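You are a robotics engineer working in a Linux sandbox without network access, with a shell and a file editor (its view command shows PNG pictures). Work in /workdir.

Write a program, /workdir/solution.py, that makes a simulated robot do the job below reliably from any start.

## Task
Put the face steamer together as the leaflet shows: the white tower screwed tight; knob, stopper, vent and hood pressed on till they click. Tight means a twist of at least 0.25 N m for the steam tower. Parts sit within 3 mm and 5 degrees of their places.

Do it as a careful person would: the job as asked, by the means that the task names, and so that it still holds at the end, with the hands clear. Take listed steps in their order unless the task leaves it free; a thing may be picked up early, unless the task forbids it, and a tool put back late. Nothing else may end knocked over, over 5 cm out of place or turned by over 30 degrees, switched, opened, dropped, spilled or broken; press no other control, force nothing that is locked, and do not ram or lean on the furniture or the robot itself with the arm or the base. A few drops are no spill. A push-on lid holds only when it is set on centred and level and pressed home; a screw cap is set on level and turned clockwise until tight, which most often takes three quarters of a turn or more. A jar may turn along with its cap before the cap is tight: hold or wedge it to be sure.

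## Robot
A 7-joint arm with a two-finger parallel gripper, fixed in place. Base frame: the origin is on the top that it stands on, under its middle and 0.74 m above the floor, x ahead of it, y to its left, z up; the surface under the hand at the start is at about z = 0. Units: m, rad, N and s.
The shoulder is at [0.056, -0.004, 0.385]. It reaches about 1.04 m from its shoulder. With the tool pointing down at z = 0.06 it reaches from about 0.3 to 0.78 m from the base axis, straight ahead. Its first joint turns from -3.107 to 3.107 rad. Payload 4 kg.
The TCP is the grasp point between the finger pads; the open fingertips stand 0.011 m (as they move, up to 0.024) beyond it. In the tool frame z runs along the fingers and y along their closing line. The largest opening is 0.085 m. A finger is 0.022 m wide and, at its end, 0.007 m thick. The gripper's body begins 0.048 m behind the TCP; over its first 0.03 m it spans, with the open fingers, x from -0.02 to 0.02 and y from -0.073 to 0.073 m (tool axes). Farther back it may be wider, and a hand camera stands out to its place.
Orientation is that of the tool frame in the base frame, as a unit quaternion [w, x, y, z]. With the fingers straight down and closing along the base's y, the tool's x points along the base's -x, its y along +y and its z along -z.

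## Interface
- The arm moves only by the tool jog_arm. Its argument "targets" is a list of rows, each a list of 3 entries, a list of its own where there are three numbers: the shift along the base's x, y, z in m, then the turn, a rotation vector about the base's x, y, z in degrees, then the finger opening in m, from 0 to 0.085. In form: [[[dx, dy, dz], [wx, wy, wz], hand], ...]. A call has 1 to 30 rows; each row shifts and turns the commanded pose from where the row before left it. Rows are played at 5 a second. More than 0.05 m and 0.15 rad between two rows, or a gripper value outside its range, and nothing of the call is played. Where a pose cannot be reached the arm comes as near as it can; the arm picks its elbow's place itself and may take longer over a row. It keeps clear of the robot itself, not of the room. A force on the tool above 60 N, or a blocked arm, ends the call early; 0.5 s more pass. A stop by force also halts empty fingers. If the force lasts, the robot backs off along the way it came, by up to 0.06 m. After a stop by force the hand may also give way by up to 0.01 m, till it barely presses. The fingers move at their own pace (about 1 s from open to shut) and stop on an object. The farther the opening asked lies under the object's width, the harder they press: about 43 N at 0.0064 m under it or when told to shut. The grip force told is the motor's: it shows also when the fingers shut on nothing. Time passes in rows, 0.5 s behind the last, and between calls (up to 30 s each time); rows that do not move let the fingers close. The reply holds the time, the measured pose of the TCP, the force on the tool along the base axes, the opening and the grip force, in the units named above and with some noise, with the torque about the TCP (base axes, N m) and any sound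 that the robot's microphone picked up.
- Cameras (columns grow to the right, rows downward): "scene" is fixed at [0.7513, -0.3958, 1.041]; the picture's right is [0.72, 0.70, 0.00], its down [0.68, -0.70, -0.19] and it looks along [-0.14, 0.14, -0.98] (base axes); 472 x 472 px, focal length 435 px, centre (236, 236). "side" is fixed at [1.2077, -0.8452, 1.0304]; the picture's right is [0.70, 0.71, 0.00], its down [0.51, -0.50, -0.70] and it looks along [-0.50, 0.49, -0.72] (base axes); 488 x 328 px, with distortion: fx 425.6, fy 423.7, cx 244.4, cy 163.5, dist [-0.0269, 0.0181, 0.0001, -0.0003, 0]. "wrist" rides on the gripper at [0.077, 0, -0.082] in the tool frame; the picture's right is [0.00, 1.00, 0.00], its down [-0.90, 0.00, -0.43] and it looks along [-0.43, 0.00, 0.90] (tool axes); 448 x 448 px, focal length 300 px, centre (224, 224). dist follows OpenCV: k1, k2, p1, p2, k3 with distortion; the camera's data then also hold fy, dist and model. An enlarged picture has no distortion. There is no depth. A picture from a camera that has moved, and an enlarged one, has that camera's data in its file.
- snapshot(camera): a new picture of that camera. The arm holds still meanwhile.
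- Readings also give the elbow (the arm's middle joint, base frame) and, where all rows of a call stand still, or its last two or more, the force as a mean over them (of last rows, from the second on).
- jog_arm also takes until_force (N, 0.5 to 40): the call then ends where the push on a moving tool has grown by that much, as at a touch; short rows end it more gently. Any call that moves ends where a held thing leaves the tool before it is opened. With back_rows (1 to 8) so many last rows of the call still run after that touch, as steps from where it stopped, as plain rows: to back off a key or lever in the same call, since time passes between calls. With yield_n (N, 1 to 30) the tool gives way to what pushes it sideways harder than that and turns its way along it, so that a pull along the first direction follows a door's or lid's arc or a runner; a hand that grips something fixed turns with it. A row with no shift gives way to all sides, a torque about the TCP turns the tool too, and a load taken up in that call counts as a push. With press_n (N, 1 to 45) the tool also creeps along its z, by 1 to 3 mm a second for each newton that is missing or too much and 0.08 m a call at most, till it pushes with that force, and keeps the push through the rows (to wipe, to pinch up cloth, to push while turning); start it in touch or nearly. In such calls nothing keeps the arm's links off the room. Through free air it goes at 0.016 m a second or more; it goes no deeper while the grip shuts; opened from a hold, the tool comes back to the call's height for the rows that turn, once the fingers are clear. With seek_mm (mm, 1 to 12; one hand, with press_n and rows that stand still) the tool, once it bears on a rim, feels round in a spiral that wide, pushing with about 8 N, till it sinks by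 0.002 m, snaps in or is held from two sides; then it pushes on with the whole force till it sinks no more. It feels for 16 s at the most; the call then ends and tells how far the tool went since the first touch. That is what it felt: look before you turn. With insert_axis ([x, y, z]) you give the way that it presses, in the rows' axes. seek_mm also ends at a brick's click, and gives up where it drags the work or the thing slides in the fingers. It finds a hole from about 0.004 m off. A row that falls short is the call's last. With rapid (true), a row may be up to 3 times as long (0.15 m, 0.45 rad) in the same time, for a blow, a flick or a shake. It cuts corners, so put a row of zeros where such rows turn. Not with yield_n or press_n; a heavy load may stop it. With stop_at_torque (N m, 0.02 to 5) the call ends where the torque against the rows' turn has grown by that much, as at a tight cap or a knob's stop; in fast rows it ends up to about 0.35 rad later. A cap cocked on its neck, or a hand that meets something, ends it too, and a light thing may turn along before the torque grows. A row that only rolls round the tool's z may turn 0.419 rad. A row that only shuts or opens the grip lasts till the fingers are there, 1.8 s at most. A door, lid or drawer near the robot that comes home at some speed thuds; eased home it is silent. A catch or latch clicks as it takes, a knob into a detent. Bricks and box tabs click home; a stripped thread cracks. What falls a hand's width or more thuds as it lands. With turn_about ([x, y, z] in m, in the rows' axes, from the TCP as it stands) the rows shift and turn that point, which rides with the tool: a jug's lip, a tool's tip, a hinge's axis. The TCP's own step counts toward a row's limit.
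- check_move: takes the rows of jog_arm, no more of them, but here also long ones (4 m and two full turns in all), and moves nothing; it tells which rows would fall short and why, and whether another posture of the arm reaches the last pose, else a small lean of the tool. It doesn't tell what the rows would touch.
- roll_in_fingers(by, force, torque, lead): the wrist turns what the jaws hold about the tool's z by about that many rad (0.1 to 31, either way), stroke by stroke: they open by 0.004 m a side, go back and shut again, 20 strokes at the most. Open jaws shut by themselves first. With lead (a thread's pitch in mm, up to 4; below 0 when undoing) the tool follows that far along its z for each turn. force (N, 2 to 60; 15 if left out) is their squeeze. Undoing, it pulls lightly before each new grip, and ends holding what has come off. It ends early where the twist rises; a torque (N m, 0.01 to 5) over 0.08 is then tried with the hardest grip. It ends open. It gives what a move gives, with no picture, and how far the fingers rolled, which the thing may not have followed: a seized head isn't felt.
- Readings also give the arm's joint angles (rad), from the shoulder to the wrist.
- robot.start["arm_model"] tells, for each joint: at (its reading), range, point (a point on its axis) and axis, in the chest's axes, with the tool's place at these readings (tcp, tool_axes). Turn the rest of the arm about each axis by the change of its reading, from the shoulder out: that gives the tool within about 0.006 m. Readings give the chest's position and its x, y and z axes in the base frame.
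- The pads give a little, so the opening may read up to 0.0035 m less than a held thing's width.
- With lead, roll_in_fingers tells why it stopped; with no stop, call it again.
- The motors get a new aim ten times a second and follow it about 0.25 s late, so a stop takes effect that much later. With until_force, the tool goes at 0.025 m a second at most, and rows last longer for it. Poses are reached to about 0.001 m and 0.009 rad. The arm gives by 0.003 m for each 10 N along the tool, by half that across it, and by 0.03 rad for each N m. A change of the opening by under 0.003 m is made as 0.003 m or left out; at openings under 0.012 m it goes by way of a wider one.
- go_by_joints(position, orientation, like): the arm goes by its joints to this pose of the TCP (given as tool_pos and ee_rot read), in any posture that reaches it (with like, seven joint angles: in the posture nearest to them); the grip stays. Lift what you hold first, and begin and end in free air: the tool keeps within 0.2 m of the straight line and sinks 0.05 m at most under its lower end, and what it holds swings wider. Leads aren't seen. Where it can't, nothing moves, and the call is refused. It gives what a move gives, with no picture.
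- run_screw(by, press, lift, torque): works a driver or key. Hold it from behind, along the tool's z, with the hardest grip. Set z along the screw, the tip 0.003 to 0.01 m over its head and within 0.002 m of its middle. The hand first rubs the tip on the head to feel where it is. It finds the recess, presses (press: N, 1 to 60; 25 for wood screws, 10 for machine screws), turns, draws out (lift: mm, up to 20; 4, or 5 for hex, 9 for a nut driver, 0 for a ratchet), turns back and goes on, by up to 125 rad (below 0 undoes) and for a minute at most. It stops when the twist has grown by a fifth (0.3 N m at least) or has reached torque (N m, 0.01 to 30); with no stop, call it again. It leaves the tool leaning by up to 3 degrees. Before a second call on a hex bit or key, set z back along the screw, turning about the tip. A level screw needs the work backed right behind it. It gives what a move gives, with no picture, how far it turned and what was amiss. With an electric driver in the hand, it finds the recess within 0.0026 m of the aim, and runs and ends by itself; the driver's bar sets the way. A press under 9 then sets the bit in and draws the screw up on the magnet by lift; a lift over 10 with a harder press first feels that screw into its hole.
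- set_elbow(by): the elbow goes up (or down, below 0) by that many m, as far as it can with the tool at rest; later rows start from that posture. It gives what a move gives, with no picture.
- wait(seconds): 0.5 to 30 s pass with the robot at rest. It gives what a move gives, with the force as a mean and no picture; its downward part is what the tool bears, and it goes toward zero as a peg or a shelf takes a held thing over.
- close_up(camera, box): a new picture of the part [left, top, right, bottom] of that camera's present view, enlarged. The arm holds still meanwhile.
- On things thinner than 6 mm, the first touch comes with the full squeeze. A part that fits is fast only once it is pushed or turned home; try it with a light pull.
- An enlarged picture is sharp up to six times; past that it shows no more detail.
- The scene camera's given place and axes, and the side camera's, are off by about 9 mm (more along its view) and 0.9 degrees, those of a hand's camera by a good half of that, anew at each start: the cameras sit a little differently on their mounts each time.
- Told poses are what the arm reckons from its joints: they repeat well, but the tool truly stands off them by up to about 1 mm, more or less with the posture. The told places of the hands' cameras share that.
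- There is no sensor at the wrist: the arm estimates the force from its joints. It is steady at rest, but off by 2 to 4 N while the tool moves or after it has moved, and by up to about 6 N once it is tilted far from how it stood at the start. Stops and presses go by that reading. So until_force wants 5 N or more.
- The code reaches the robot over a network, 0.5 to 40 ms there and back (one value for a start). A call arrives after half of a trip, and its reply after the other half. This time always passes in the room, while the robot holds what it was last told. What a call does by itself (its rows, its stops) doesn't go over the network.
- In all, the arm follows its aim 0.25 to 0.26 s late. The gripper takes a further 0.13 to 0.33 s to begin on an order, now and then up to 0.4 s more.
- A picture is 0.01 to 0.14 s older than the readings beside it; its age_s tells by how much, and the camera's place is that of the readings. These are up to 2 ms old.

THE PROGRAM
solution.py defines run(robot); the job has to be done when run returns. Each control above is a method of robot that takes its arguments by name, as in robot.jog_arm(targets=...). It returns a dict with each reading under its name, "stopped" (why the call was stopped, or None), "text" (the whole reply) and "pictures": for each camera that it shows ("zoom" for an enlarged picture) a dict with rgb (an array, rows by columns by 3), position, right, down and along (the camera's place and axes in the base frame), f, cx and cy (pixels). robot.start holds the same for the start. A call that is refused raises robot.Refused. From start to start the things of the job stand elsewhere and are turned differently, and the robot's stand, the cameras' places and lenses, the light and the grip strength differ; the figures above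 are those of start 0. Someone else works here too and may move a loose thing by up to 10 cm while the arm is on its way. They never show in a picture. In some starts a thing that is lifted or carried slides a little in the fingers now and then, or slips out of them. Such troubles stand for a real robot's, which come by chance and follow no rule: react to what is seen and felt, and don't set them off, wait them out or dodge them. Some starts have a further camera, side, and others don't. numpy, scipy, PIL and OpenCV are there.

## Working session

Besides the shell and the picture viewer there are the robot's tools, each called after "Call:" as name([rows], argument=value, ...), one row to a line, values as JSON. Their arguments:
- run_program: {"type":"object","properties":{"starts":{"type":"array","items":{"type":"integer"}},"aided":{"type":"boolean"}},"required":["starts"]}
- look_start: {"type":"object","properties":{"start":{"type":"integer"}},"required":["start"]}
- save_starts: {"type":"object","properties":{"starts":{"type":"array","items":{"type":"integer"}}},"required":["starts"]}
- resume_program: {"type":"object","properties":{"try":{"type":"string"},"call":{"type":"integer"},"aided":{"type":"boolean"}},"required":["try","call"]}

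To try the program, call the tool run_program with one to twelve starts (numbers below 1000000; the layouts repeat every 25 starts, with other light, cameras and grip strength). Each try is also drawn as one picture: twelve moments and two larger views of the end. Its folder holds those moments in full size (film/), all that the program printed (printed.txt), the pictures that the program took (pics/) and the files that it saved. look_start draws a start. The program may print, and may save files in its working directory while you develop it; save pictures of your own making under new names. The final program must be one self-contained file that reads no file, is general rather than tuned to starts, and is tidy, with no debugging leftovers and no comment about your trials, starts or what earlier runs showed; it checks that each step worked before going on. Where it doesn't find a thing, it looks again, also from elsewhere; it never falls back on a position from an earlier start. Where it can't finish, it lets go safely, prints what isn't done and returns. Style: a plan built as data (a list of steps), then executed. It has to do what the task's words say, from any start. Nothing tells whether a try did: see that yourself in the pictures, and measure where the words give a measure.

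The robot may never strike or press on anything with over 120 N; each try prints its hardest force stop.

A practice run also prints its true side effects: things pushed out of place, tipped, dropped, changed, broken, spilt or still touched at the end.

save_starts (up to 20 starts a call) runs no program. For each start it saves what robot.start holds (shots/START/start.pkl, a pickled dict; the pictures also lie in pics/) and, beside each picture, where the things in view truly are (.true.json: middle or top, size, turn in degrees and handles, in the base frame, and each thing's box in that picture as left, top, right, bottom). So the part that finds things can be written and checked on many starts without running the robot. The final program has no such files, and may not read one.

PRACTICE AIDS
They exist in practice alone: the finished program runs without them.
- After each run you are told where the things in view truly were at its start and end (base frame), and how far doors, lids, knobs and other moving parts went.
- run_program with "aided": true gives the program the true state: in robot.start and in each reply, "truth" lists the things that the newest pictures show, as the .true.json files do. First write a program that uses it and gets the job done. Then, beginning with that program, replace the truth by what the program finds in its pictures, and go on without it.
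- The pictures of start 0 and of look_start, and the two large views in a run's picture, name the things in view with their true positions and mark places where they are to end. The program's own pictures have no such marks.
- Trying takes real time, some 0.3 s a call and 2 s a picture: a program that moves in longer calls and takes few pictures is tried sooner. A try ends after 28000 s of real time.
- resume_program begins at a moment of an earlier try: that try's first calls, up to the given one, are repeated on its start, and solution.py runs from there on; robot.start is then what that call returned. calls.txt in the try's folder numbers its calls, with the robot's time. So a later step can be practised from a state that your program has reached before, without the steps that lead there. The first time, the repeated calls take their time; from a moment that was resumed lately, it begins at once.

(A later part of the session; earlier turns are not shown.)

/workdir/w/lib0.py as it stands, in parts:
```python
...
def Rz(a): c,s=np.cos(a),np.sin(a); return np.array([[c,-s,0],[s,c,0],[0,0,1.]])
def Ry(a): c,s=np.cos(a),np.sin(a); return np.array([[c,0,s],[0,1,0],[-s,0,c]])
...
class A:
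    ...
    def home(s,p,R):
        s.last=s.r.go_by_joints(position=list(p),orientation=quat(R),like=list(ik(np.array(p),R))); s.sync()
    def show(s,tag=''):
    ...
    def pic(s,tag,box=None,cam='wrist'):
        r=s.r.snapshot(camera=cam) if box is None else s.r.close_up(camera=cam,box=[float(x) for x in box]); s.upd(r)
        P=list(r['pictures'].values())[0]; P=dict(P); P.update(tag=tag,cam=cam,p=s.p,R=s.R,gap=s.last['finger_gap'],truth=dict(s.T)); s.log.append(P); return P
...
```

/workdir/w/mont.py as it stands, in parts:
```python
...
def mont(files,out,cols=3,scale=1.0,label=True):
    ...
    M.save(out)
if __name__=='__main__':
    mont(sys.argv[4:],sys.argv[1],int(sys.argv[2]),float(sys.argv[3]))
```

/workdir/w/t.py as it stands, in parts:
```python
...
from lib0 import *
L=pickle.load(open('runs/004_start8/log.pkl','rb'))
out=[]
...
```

View /workdir/w/a.png

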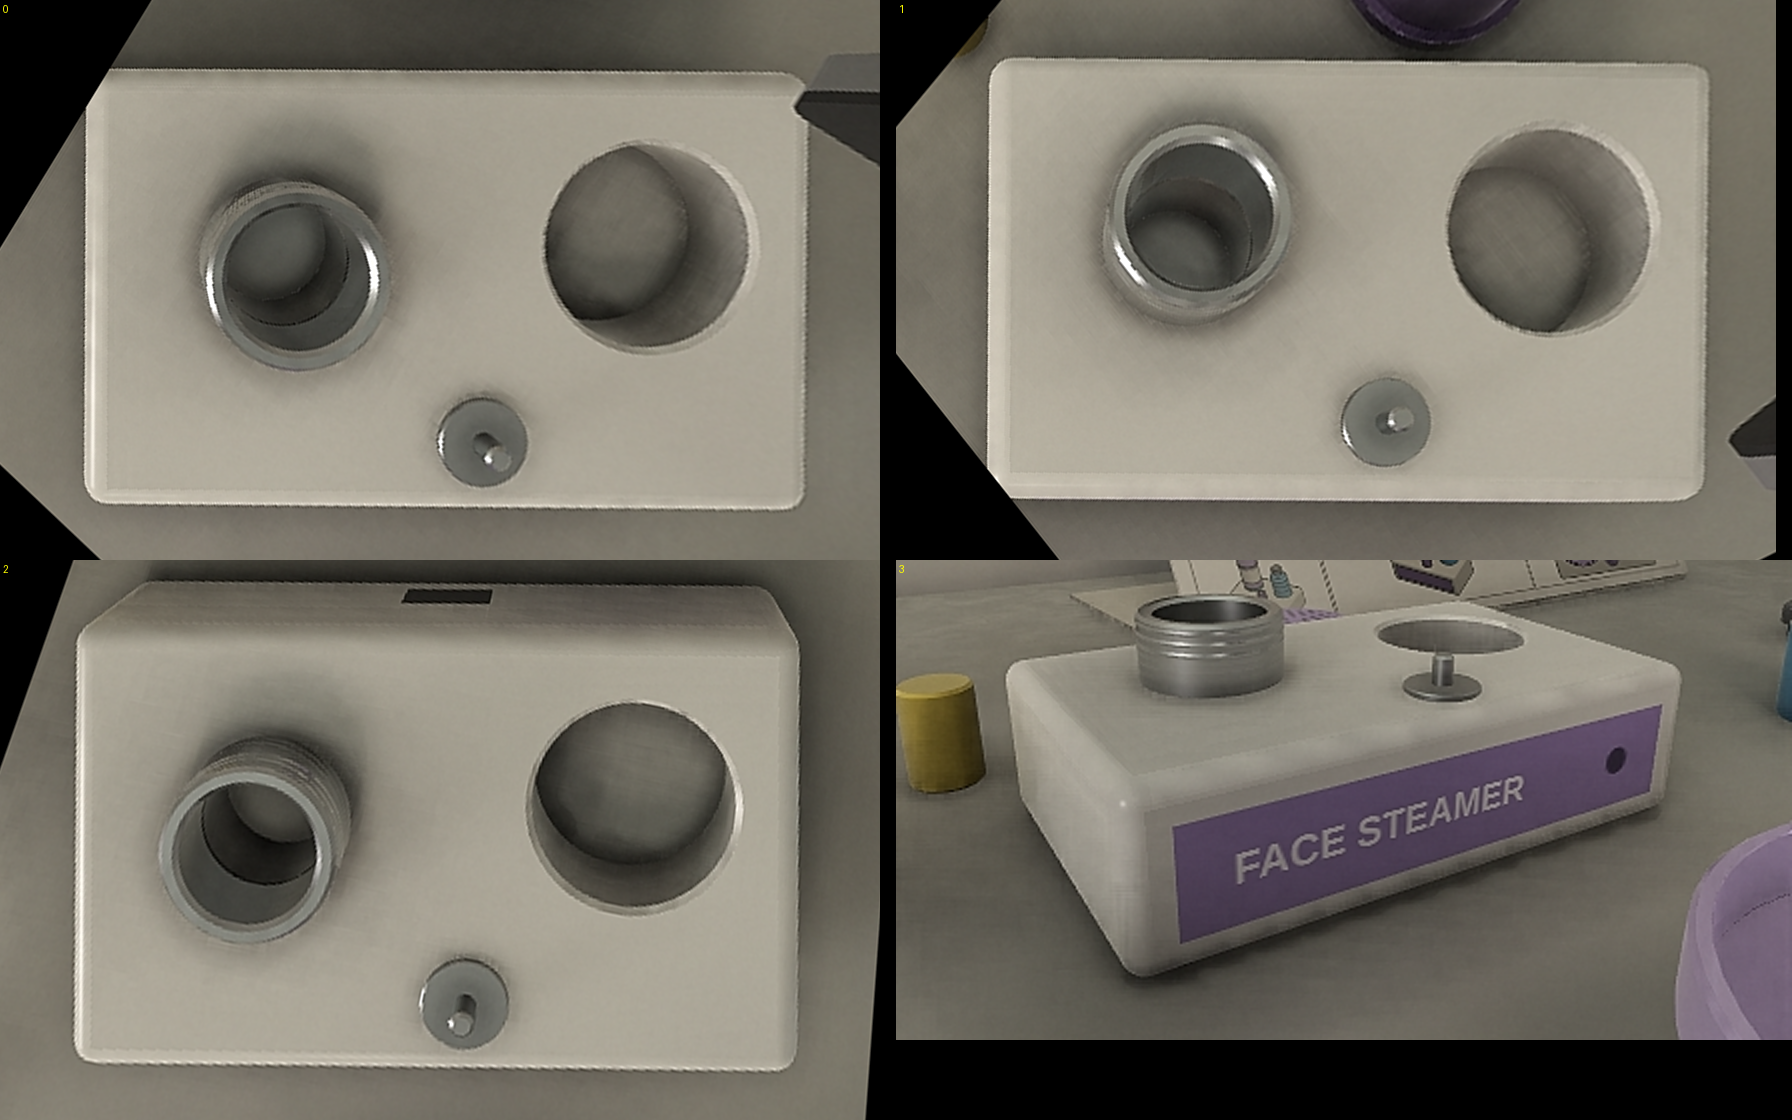

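```bash
cd /workdir; cat > w/vis0.py <<'E'
import numpy as np, cv2
from scipy.spatial.transform import Rotation as Ro
MM=0.001
def unit(v): return v/np.maximum(np.linalg.norm(v,axis=-1,keepdims=True),1e-12)
def turn(w): return Ro.from_rotvec(w).as_matrix()
def sample(img,u,v):
    sh=u.shape; n=u.size; w=min(n,4096) or 1; pad=-n%w
    m=[np.pad(np.asarray(a,np.float32).ravel(),(0,pad)).reshape(-1,w) for a in (u,v)]
    if n==0: return np.zeros(sh+img.shape[2:],np.float32)
    return cv2.remap(img,m[0],m[1],cv2.INTER_LINEAR,borderMode=cv2.BORDER_REPLICATE).reshape((-1,)+img.shape[2:])[:n].reshape(sh+img.shape[2:])
class Lathe:
    def __init__(s,profile,marks=()):
        s.pr=np.array(profile,float)*MM; s.marks=np.array(marks,float).reshape(-1,2)*MM
        s.radius,s.height=s.pr.max(0)
        a=s.pr; b=np.roll(a,-1,0); d=unit(b-a); s.n=np.stack([d[:,1],-d[:,0]],1); s.a,s.b=a,b
        s.real=(a[:,0]>0)|(b[:,0]>0)
        prev=np.roll(s.n,1,0); sharp=((s.n*prev).sum(1)<0.9)&(a[:,0]>0)
        s.rings=np.vstack([a[sharp],s.marks]); s.ringn=np.vstack([unit(s.n+prev)[sharp],s.marks*0])
        s.cell=0.00025; s.z0=-0.004
        r,z=np.meshgrid(np.arange(0,s.radius+0.004,s.cell),np.arange(s.z0,s.height+0.004,s.cell)); P=np.stack([r,z],-1)
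        dist=np.full(r.shape,1.); ins=np.zeros(r.shape,bool)
        for p,q in zip(a[s.real],b[s.real]):
            t=np.clip((P-p)@(q-p)/((q-p)@(q-p)),0,1); dist=np.minimum(dist,np.linalg.norm(P-p-t[...,None]*(q-p),axis=-1))
            if p[1]!=q[1]: ins^=((p[1]>z)!=(q[1]>z))&(r<p[0]+(z-p[1])/(q[1]-p[1])*(q[0]-p[0]))
        s.field=np.where(ins,-dist,dist).astype('f4')
    def distance(s,P):
        u=np.hypot(P[...,0],P[...,1])/s.cell; v=(P[...,2]-s.z0)/s.cell
        uc=np.minimum(u,s.field.shape[1]-1); vc=np.clip(v,0,s.field.shape[0]-1)
        return sample(s.field,uc,vc)+np.hypot(u-uc,v-vc)*s.cell
    def outline(s,C,step):
        P,T=[],[]
        for r,z in s.rings:
            a=np.linspace(0,2*np.pi,max(8,int(2*np.pi*r/step)),endpoint=False)+z*977; c,si=np.cos(a),np.sin(a)
            P.append(np.stack([r*c,r*si,0*a+z],1)); T.append(np.stack([-si,c,0*a],1))
        rho,phi=np.hypot(C[0],C[1]),np.arctan2(C[1],C[0])
        for a,b,n in zip(s.a[s.real],s.b[s.real],s.n[s.real]):
            l=np.linalg.norm(b-a)
            if n[0]<0.05 or l<step: continue
            c=(a[0]-n[1]*(C[2]-a[1])/n[0])/max(rho,1e-6)
            if abs(c)>=1: continue
            k=int(l/step); rz=a+(b-a)*((np.arange(k)+.5)/k)[:,None]
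            for ang in (phi+np.arccos(c),phi-np.arccos(c)):
                M=np.array([[np.cos(ang),np.sin(ang),0],[0,0,1]]); P.append(rz@M); T.append(np.tile((b-a)/l@M,(k,1)))
        return np.vstack(P),np.vstack(T)
def box_distance(P,half):
    q=np.abs(P)-half; return np.linalg.norm(np.maximum(q,0),axis=-1)+np.minimum(q.max(-1),0)
def visible(shape,P,C,reach=0.12,tol=0.00012):
    t=np.r_[np.arange(0.0006,0.004,0.0007),np.arange(0.004,reach,0.002)]
    return shape.distance(P[:,None]+unit(C-P)[:,None]*t[:,None]).min(1)>-tol
class View:
    def __init__(s,pic,fix=None):
        s.pic=pic; s.rgb=pic['rgb']; s.f=pic['f']; s.c=np.array([pic['cx'],pic['cy']])-0.5
        s.told=(np.array(pic['position']),Ro.from_matrix(np.array([pic['right'],pic['down'],pic['along']]).T).as_matrix()); s.cache={}
        s.mount(np.zeros(6) if fix is None else fix)
    def mount(s,fix): s.o=s.told[0]+s.told[1]@fix[:3]; s.R=s.told[1]@turn(fix[3:])
    def project(s,P):
        c=(P-s.o)@s.R; return s.c+s.f*c[...,:2]/np.maximum(c[...,2:],1e-3)
    def inside(s,uv,m=3): return (uv[...,0]>m)&(uv[...,1]>m)&(uv[...,0]<s.rgb.shape[1]-1-m)&(uv[...,1]<s.rgb.shape[0]-1-m)
    def grad(s,sig):
        if sig not in s.cache:
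            im=np.log(s.rgb.astype('f4')+20); g=cv2.GaussianBlur(im,(0,0),sig)-cv2.GaussianBlur(im,(0,0),sig*3)
            s.cache[sig]=[cv2.Sobel(g,cv2.CV_32F,*d,scale=sig/8*4) for d in((1,0),(0,1))]
        return s.cache[sig]
    def normals(s,P,T):
        d=unit(s.project(P+T*1e-4)-s.project(P)); return np.stack([-d[...,1],d[...,0]],-1)
    def response(s,uv,n,sig):
        gx,gy=[sample(g,uv[...,0],uv[...,1]) for g in s.grad(sig)]
        a=gx*n[...,:1]+gy*n[...,1:]; b=gy*n[...,:1]-gx*n[...,1:]
        return np.maximum(np.sqrt((a*a).mean(-1))-np.sqrt((b*b).mean(-1)),0)
    def nearest_edge(s,uv,n,sig,span):
        t=np.linspace(-span,span,17); e=s.response(uv[:,None]+n[:,None]*t[:,None],n[:,None],sig)
        peak=(e[:,1:-1]>=e[:,:-2])&(e[:,1:-1]>e[:,2:])
        i=np.argmax(peak*e[:,1:-1]*np.exp(-(t[1:-1]/span)**2*1.5),1)+1; k=np.arange(len(uv))
        a,b,c=e[k,i-1],e[k,i],e[k,i+1]
        off=t[i]+(t[1]-t[0])*0.5*(a-c)/np.minimum(a-2*b+c,-1e-9)*peak[k,i-1]
        return off,peak[k,i-1]*b*b/(b*b+0.04**2)
def edges(shape,o,R,view,step):
    C=(view.o-o)@R; P,T=shape.outline(C,step); k=visible(shape,P,C); return P[k],T[k]
def draw(view,items,scale=2):
    im=cv2.resize(view.rgb,None,fx=scale,fy=scale,interpolation=cv2.INTER_CUBIC)
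    for shape,o,R in items:
        P,T=edges(shape,o,R,view,np.linalg.norm(o-view.o)/view.f*4)
        for u in view.project(P@R.T+o): cv2.circle(im,tuple(np.round(((u+0.5)*scale-0.5)*16).astype(int).tolist()),12,(255,0,0),-1,cv2.LINE_AA,4)
    return im
def adjust(x,terms,rounds,scale,prior=None):
    """terms(x, None) gives per view the sample sets; terms(x, sets) their pixels."""
    x=np.array(x,float); x0=x.copy()
    for sig,span in rounds:
        S=terms(x); J,r,w=[],[],[]
        for view,pix,T in S:
            uv=pix(x); n=T; off,wt=view.nearest_edge(uv,n,sig,span); wt=wt*view.inside(uv)
            J.append(np.stack([((pix(x+np.eye(len(x))[j]*scale[j]*1e-3)-uv)*n).sum(1)*1e3 for j in range(len(x))],1)); r.append(off); w.append(wt)
        J,r,w=np.vstack(J),np.concatenate(r),np.concatenate(w); d=np.zeros(len(x))
        for it in range(6):
            W=w/(1+((r-J@d)/(span*0.25))**2); H=J.T@(J*W[:,None])+np.eye(len(x))*1.0
            d=np.linalg.solve(H,J.T@(W*r))
        x+=d*scale
    return x,np.sqrt((W*(r-J@d)**2).sum()/W.sum()),w.mean()
E
cat > w/cal0.py <<'E'
import pickle,sys; sys.path.insert(0,'w'); from mont import mont
from lib0 import Rz,D
from vis0 import *
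np.set_printoptions(precision=2,suppress=True,linewidth=200)
class Base:
    def __init__(s,g):
        (nx,ny,wx,wy,sx,sy,H,hx,hy,rr,nr,ni,nh,wr,sr,st,sh,wd)=g
        s.half=np.array([hx,hy,H/2])*MM; s.rr=rr*MM
        s.sub=[(np.array([nx,ny,H])*MM,Lathe([(ni,0),(nr,0),(nr,nh-1.5),(nr-1.5,nh),(ni+1.5,nh),(ni,nh-1.5)])),
               (np.array([sx,sy,H])*MM,Lathe([(0,0),(sr,0),(sr,st-0.6),(sr-0.6,st),(3,st),(3,sh-0.8),(2.2,sh),(0,sh)]))]
        s.well=(np.array([wx,wy,H-wd])*MM,Lathe([(0,0),(wr,0),(wr,wd-1.5),(wr+1.5,wd),(wr+1.5,wd+3),(0,wd+3)])); s.well[1].rings=s.well[1].rings[:3]; s.well[1].real[:]=False
    def distance(s,P):
        d=np.maximum(box_distance(P-[0,0,s.half[2]],s.half-s.rr)-s.rr,-s.well[1].distance(P-s.well[0]))
        for o,l in s.sub: d=np.minimum(d,l.distance(P-o))
        return d
    def outline(s,C,step):
        P,T=[],[]
        for o,l in s.sub+[s.well]:
            p,t=l.outline(C-o,step); P.append(p+o); T.append(t)
        h=s.half-s.rr; E=np.eye(3)
        for i in range(3):
            for a in(-1,1):
                for b in(-1,1):
                    u,v=E[(i+1)%3]*a,E[(i+2)%3]*b; m=(u+v)*h+[0,0,s.half[2]]; w=C-m; w=w-E[i]*w[i]
                    for sg in(-1,1):
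                        k=s.rr/np.linalg.norm(w); n=unit(w)*k+sg*np.cross(E[i],unit(w))*np.sqrt(1-k*k)
                        if n@u>=0 and n@v>=0:
                            t=np.arange(-h[i],h[i],step); P.append(m+n*s.rr+t[:,None]*E[i]); T.append(np.tile(E[i],(len(t),1)))
        return np.vstack(P),np.vstack(T)
G=np.array([-40,8,51,10,9,-38,50,92,56,6,20.5,16.5,22,26,11,2,11,30.])
if __name__=='__main__':
    L=pickle.load(open('runs/004_start8/log.pkl','rb'))
    V=[View(L[i]) for i in (1,3,5,7,9,11,13,15,16,17)]; t=L[0]['truth']['base']
    x=np.r_[t['centre'][:2],0,D(t['yaw']),np.zeros(6)]; B=Base(G)
    def terms(x):
        S=[]
        for v in V:
            v.mount(x[4:]); o,R=x[:3],Rz(x[3]); P,T=edges(B,o,R,v,0.0015)
            def pix(x,v=v,P=P): v.mount(x[4:]); return v.project(P@Rz(x[3]).T+x[:3])
            S.append((v,pix,v.normals(P@R.T+o,T@R.T)))
        return S
    x,rms,w=adjust(x,terms,[(4,24)]*4+[(2,10)]*3+[(1,4)]*3,np.r_[.001,.001,.001,.01,.001,.001,.001,.003,.003,.003]); print(x*1000,rms,w)
    for v in V: v.mount(x[4:])
    pickle.dump(x,open('w/x8.pkl','wb'))
    mont([draw(V[i],[(B,x[:3],Rz(x[3]))]) for i in (0,2,4,8)],'w/a.png',2)
E
time python3 w/cal0.py
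```

```text
[  532.52   110.85     2.08 -2355.33     3.04    -0.05    -8.74     2.43    -6.17    -8.4 ] 0.8083759815026174 0.9239705834711286/workdir/w/cal0.py:26: RuntimeWarning: invalid value encountered in sqrt
  k=s.rr/np.linalg.norm(w); n=unit(w)*k+sg*np.cross(E[i],unit(w))*np.sqrt(1-k*k)

real	0m3.450s
user	0m3.193s
sys	0m0.439s
```

View /workdir/w/a.png

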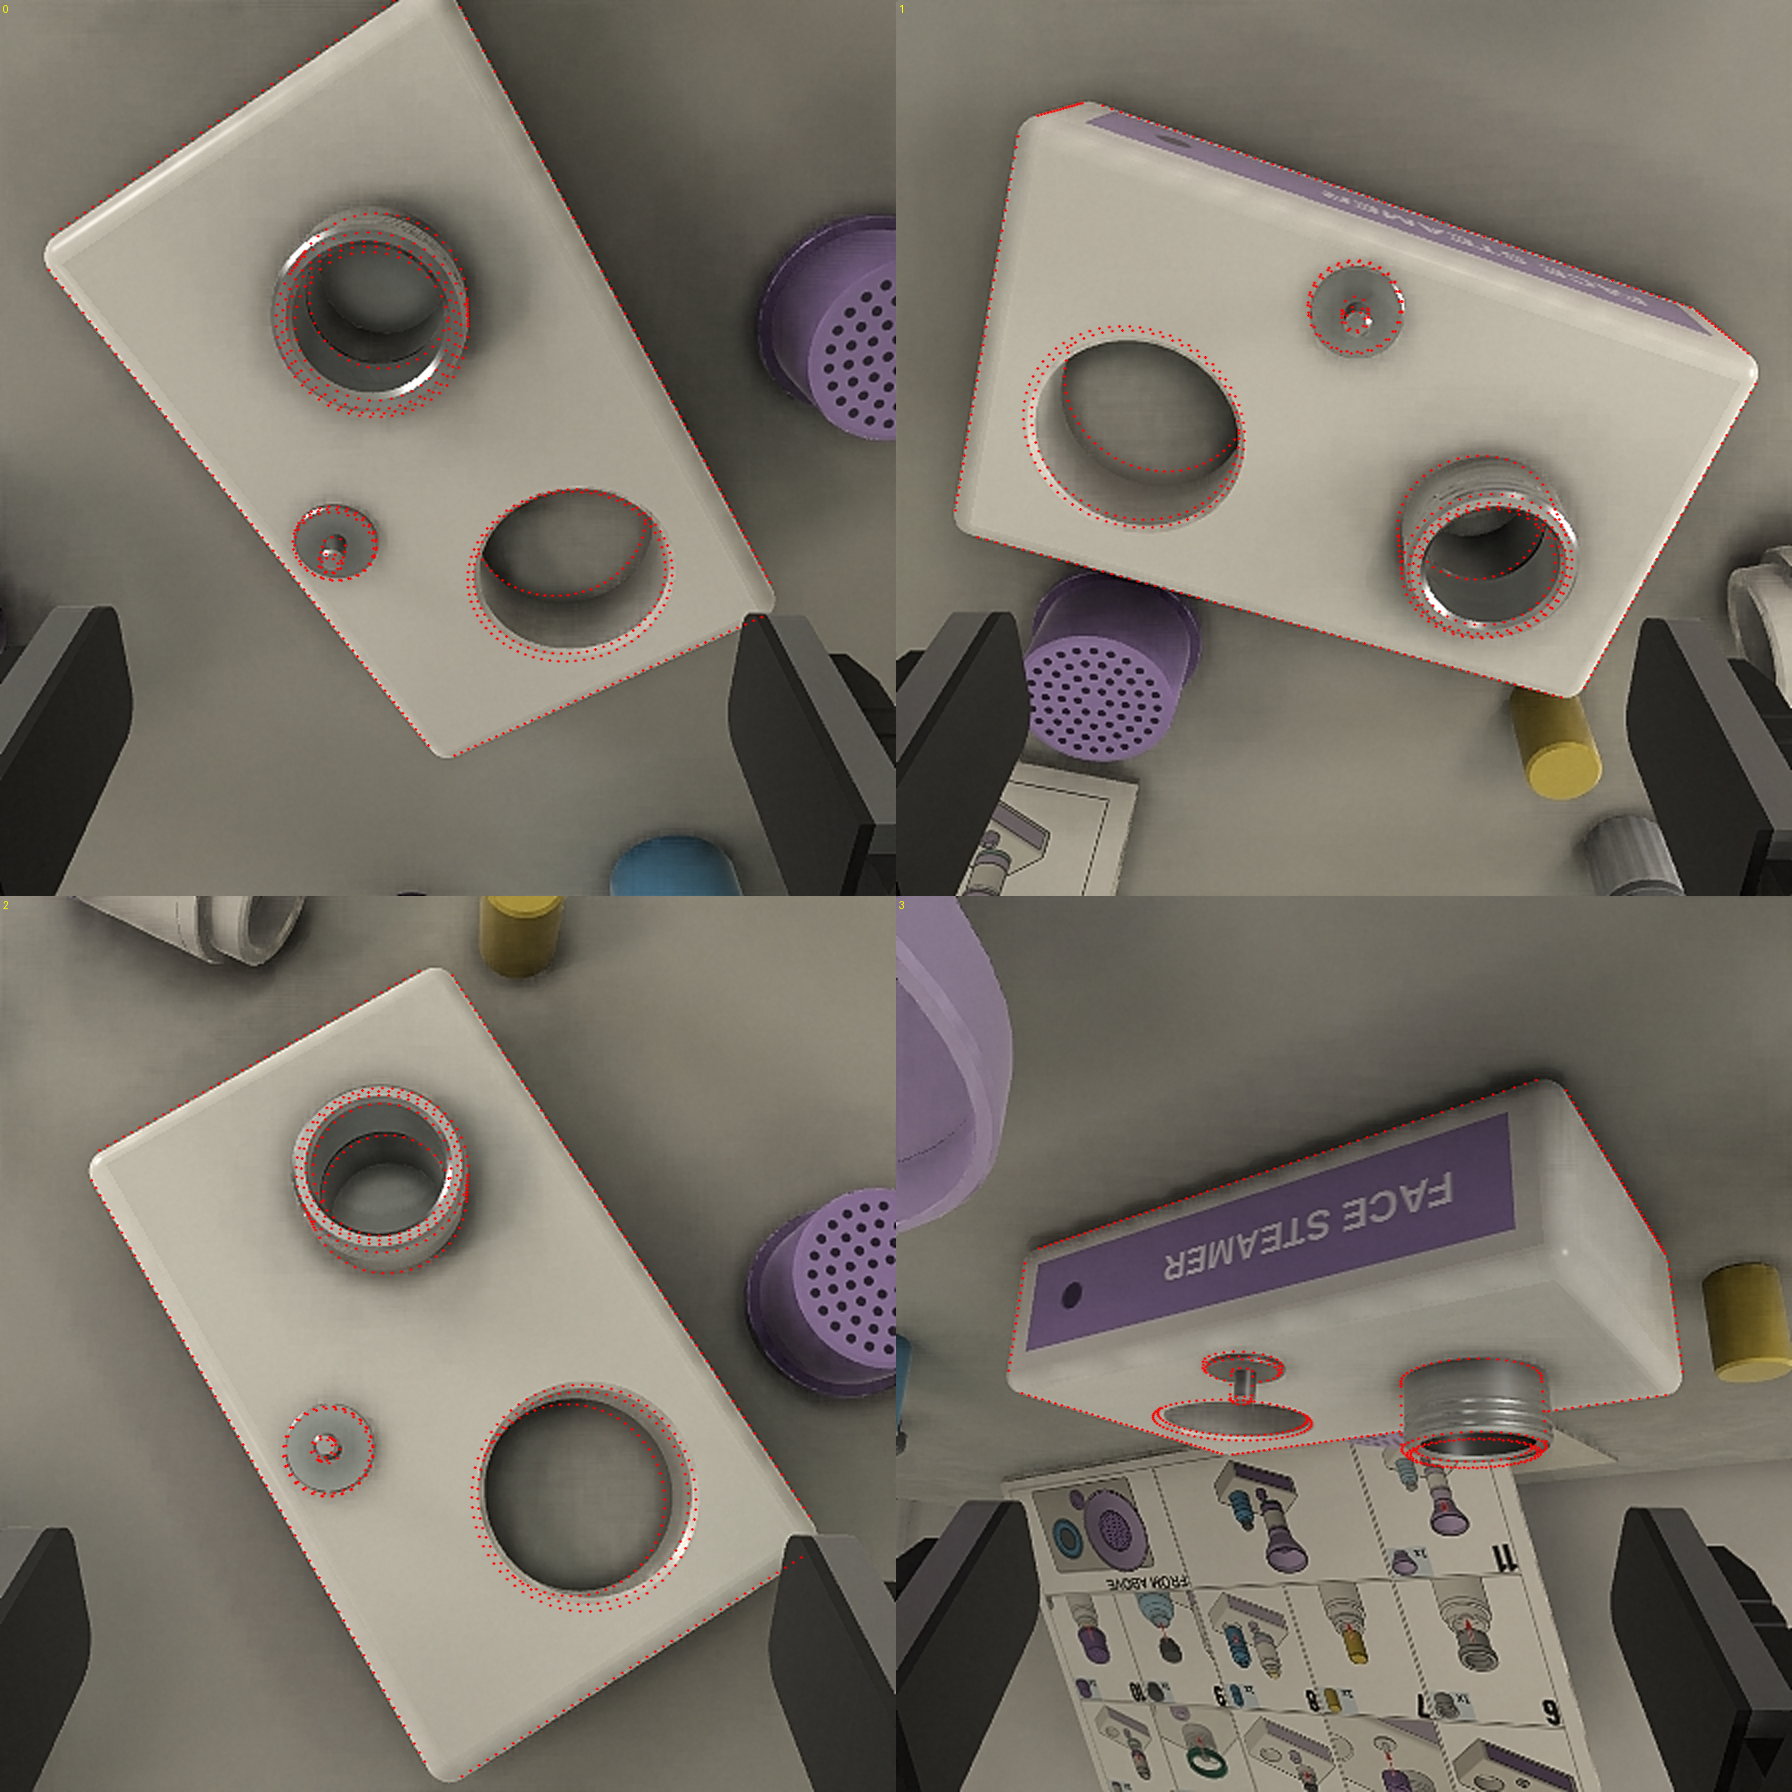

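```bash
cd /workdir; cat > w/cal1.py <<'E'
import pickle,sys; sys.path.insert(0,'w'); from mont import mont
from cal0 import *
import functools
L=pickle.load(open('runs/004_start8/log.pkl','rb'))
V=[View(L[i]) for i in (1,3,5,7,9,11,13,15,16,17)]
x=pickle.load(open('w/x8.pkl','rb')); x[2]=0.0005
G=np.array([-40.5,9,50.5,9,9,-38.3,50.1,92,56,6.03,21.6,16.8,22,25.7,11,2,11,30.])+0.0137
free=[0,1,2,3,4,5,6,7,8,9,10,11,12,13,14,15,16,17]
x=np.r_[x,G[free]]
@functools.lru_cache(100)
def mk(g):
    h=G.copy(); h[free]=g; return Base(h)
def terms(x):
    S=[]; B=mk(tuple(x[10:]))
    for v in V:
        v.mount(x[4:10]); o,R=x[:3],Rz(x[3]); C=(v.o-o)@R; P,T=B.outline(C,0.0013); k=visible(B,P,C)
        def pix(x,v=v,C=C,k=k): v.mount(x[4:10]); return v.project(mk(tuple(x[10:])).outline(C,0.0013)[0][k]@Rz(x[3]).T+x[:3])
        S.append((v,pix,v.normals(P[k]@R.T+o,T[k]@R.T)))
    return S
x,rms,w=adjust(x,terms,[(1,4)]*4+[(0.7,2)]*5,np.r_[.001,.001,.001,.01,.001,.001,.001,.003,.003,.003,np.ones(len(free))*0.3]); print(x[:10]*1000,x[10:],rms,w)
for v in V: v.mount(x[4:10])
pickle.dump(x,open('w/x8b.pkl','wb')); B=mk(tuple(x[10:]))
mont([draw(V[i],[(B,x[:3],Rz(x[3]))]) for i in (0,2,4,8)],'w/a.png',2)
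E
time python3 w/cal1.py 2>&1 | grep -v -i warn
```

```text
  k=s.rr/np.linalg.norm(w); n=unit(w)*k+sg*np.cross(E[i],unit(w))*np.sqrt(1-k*k)
[  532.18   110.71     1.65 -2357.35     3.21    -0.91    -9.59    -0.08    -6.95    -7.67] [-42.13   8.06  50.13  12.07   8.   -37.18  50.52  92.41  56.33   6.56  21.21  16.37  20.09  25.61  11.34   1.45  10.34  23.79] 0.326363128655998 0.9017175116327012
real	0m7.124s
user	0m7.924s
sys	0m0.372s
```

View /workdir/w/a.png

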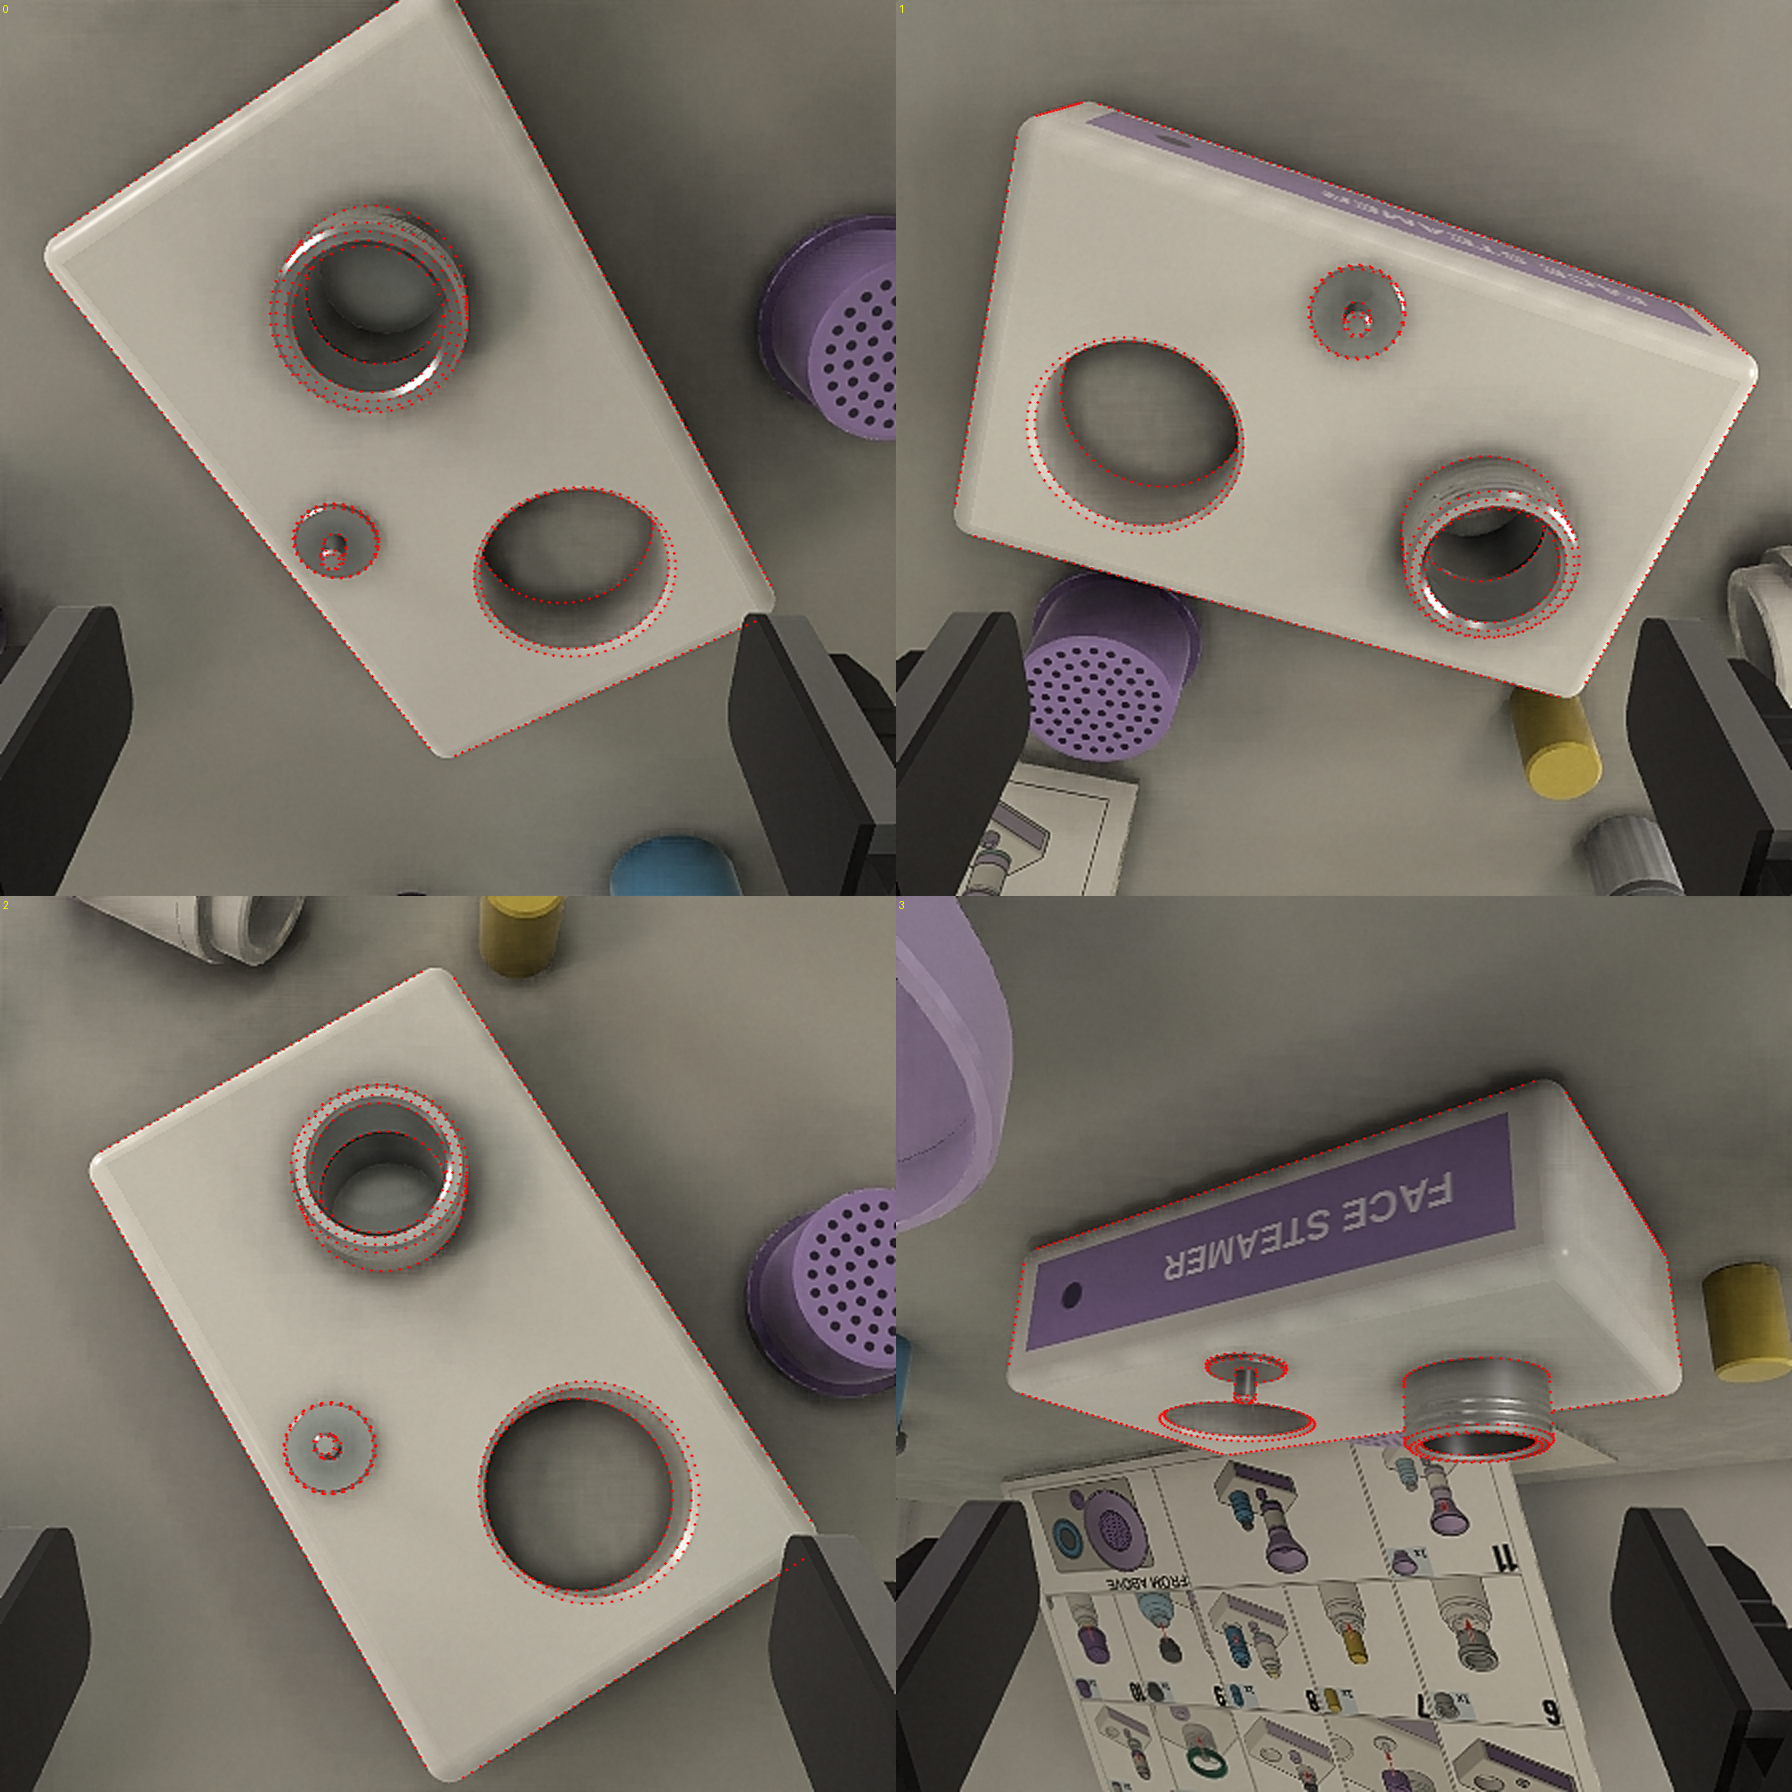

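```bash
cd /workdir; cat > w/cal2.py <<'E'
import pickle,sys,functools; sys.path.insert(0,'w'); from mont import mont
from lib0 import Rz,D,Ry
from vis0 import *
np.set_printoptions(precision=2,suppress=True,linewidth=200)
L=pickle.load(open('runs/004_start8/log.pkl','rb')); fix=pickle.load(open('w/x8b.pkl','rb'))[4:10]
M={
'knob':(lambda r,h,c,m1,m2:Lathe([(0,0),(r,0),(r,h-c),(r-c,h),(0,h)],[(m1,h),(m2,h)]),[13,16,.8,6.5,8],[18,19,20]),
'filter':(lambda r,h,c,s,H,m,c2:Lathe([(0,0),(r,0),(r,h-c),(r-c,h),(s,h),(s,H-c2),(s-c2,H),(0,H)],[(r,m)]),[16,35,.6,6,58,31,1],[21,22]),
'seal':(lambda r,h,c,i,c2:Lathe([(i,0),(r,0),(r,h-c),(r-c,h),(i+c2,h),(i,h-c2)]),[27,8,.8,21.5,1],[23,24,25]),
'tower':(lambda R,b,r,h,s,H,i,c,m:Lathe([(i,0),(R,0),(R,b),(r,b),(r,h-c),(r-c,h),(s,h),(s,H),(17.5,H),(17.5,20),(i,20)],[(r,m)]),[27,16,26,62,22,74,22,1,56],[26,27]),
'cup':(lambda r,f,R,H,c,i,c2,fl:Lathe([(0,0),(r,0),(r,f),(R,f),(R,H-c),(R-c,H),(i+c2,H),(i,H-c2),(i,fl),(0,fl)]),[17,22,20,30,.5,13.2,1.2,4],[28,29,30]),
'wick':(lambda r,h,c:Lathe([(0,0),(r,0),(r,h-c),(r-c,h),(0,h)]),[12.5,36,1],[32]),
'tank':(lambda r,h,r2,h2,n,h3,H,i,m1,m2,m3,b,hb:Lathe([(0,0),(r,0),(r,h),(r2,h2),(n,h3),(n,hb),(b,hb),(b,H),(i,H),(i,60),(0,60)],[(r,m1),(r,m2),(r,m3)]),[25,72,21.5,79,13,83,92,11,40,55,69,13.6,89.5],[33,34,35]),
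'stopper':(lambda r,f,R,H,c:Lathe([(0,0),(r,0),(r,f),(R,f),(R,H-c),(R-c,H),(0,H)]),[10.8,9,14.8,20,1.2],[36,38]),
'vent':(lambda R,f,r,H,c:Lathe([(0,0),(R,0),(R,f),(r,f),(r,H-c),(r-c,H),(0,H)]),[29,3,25,35,1.5],[40]),
'hood':(lambda r,h,R,b,H,I,i,c,bi:Lathe([(i,0),(r,0),(r,h),(R,b),(R,H-c),(R-c,H),(I,H),(I,bi),(i,h)]),[29,14,53,54,66,49.5,25.5,1,54],[41,42,43])}
out=[]
for n in sys.argv[1:]:
    f,g,ids=M[n]; V=[View(L[i],fix) for i in ids]; t=L[ids[0]]['truth'][n]
    mk=functools.lru_cache(100)(lambda g:f(*g))
    def pose(x,k):
        o=np.array([x[2*k],x[2*k+1],0.0003])
        if n=='tower':
            R=Rz(x[6])@Ry(np.pi/2+x[7]); return o+[0,0,0.0265]-R[:,2]*0.037,R
        return o,np.eye(3)
    x=np.r_[np.tile(t['centre'][:2],3),D(t['yaw'])+(np.pi/2 if 0 else 0),0.017,np.array(g)+0.00137]
    if n=='tower': x[6]=D(float(open('w/yaw').read()))
    def terms(x):
        S=[]; B=mk(tuple(x[8:]))
        for j,v in enumerate(V):
            o,R=pose(x,j); C=(v.o-o)@R; P,T=B.outline(C,0.00073); k=visible(B,P,C)
            def pix(x,v=v,C=C,k=k,j=j): o,R=pose(x,j); return v.project(mk(tuple(x[8:])).outline(C,0.00073)[0][k]@R.T+o)
            S.append((v,pix,v.normals(P[k]@R.T+o,T[k]@R.T)))
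        return S
    sc=np.r_[np.ones(6)*.001,.01,.003,np.ones(len(g))*1e-6]
    x,rms,w=adjust(x,terms,[(3,14)]*2,sc); sc[8:]=0.3
    x,rms,w=adjust(x,terms,[(1.5,7)]*3+[(1,3)]*4,sc)
    print(n,(x[:6]-np.tile(t['centre'][:2],3))*1000,np.degrees(x[6:8]),t['yaw'],dict(zip(f.__code__.co_varnames,np.round(x[8:],1).tolist())),round(rms,2))
    for j,v in enumerate(V): out.append(draw(v,[(mk(tuple(x[8:])),*pose(x,j))],1)[40:400,40:400] if n!='hood' else draw(v,[(mk(tuple(x[8:])),*pose(x,j))],1))
mont(out,'w/a.png',5)
E
echo -103 > w/yaw; time python3 w/cal2.py knob filter seal tower cup wick tank stopper vent hood 2>&1 | grep -v -i warn
```

```text
knob [ 0.54 -0.41 -0.32  0.26  0.25 -0.52] [9.   0.97] 9.0 {'r': 12.5, 'h': 15.6, 'c': 0.0, 'm1': 6.7, 'm2': 7.9} 0.5
filter [ 0.36 -0.09  0.07 -0.01  0.    0.  ] [51.    0.97] 51.0 {'r': 16.0, 'h': 32.9, 'c': -0.0, 's': 6.0, 'H': 57.4, 'm': 29.4, 'c2': 1.2} 0.41
seal [-0.2   0.11 -0.33 -0.11 -0.42 -0.18] [135.     0.97] 135.0 {'r': 27.1, 'h': 7.6, 'c': 0.8, 'i': 21.4, 'c2': 0.9} 0.32
Traceback (most recent call last):
  File "/workdir/w/cal2.py", line 37, in <module>
    x,rms,w=adjust(x,terms,[(1.5,7)]*3+[(1,3)]*4,sc)
            ~~~~~~^^^^^^^^^^^^^^^^^^^^^^^^^^^^^^^^^^
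  File "/workdir/w/vis0.py", line 92, in adjust
    J.append(np.stack([((pix(x+np.eye(len(x))[j]*scale[j]*1e-3)-uv)*n).sum(1)*1e3 for j in range(len(x))],1)); r.append(off); w.append(wt)
                         ~~~^^^^^^^^^^^^^^^^^^^^^^^^^^^^^^^^^^^
  File "/workdir/w/cal2.py", line 32, in pix
    def pix(x,v=v,C=C,k=k,j=j): o,R=pose(x,j); return v.project(mk(tuple(x[8:])).outline(C,0.00073)[0][k]@R.T+o)
                                                                ~~~~~~~~~~~~~~~~~~~~~~~~~~~~~~~~~~~~~~^^^
IndexError: boolean index did not match indexed array along axis 0; size of axis is 2637 but size of corresponding boolean axis is 2634
real	0m2.206s
user	0m2.374s
sys	0m0.036s
```

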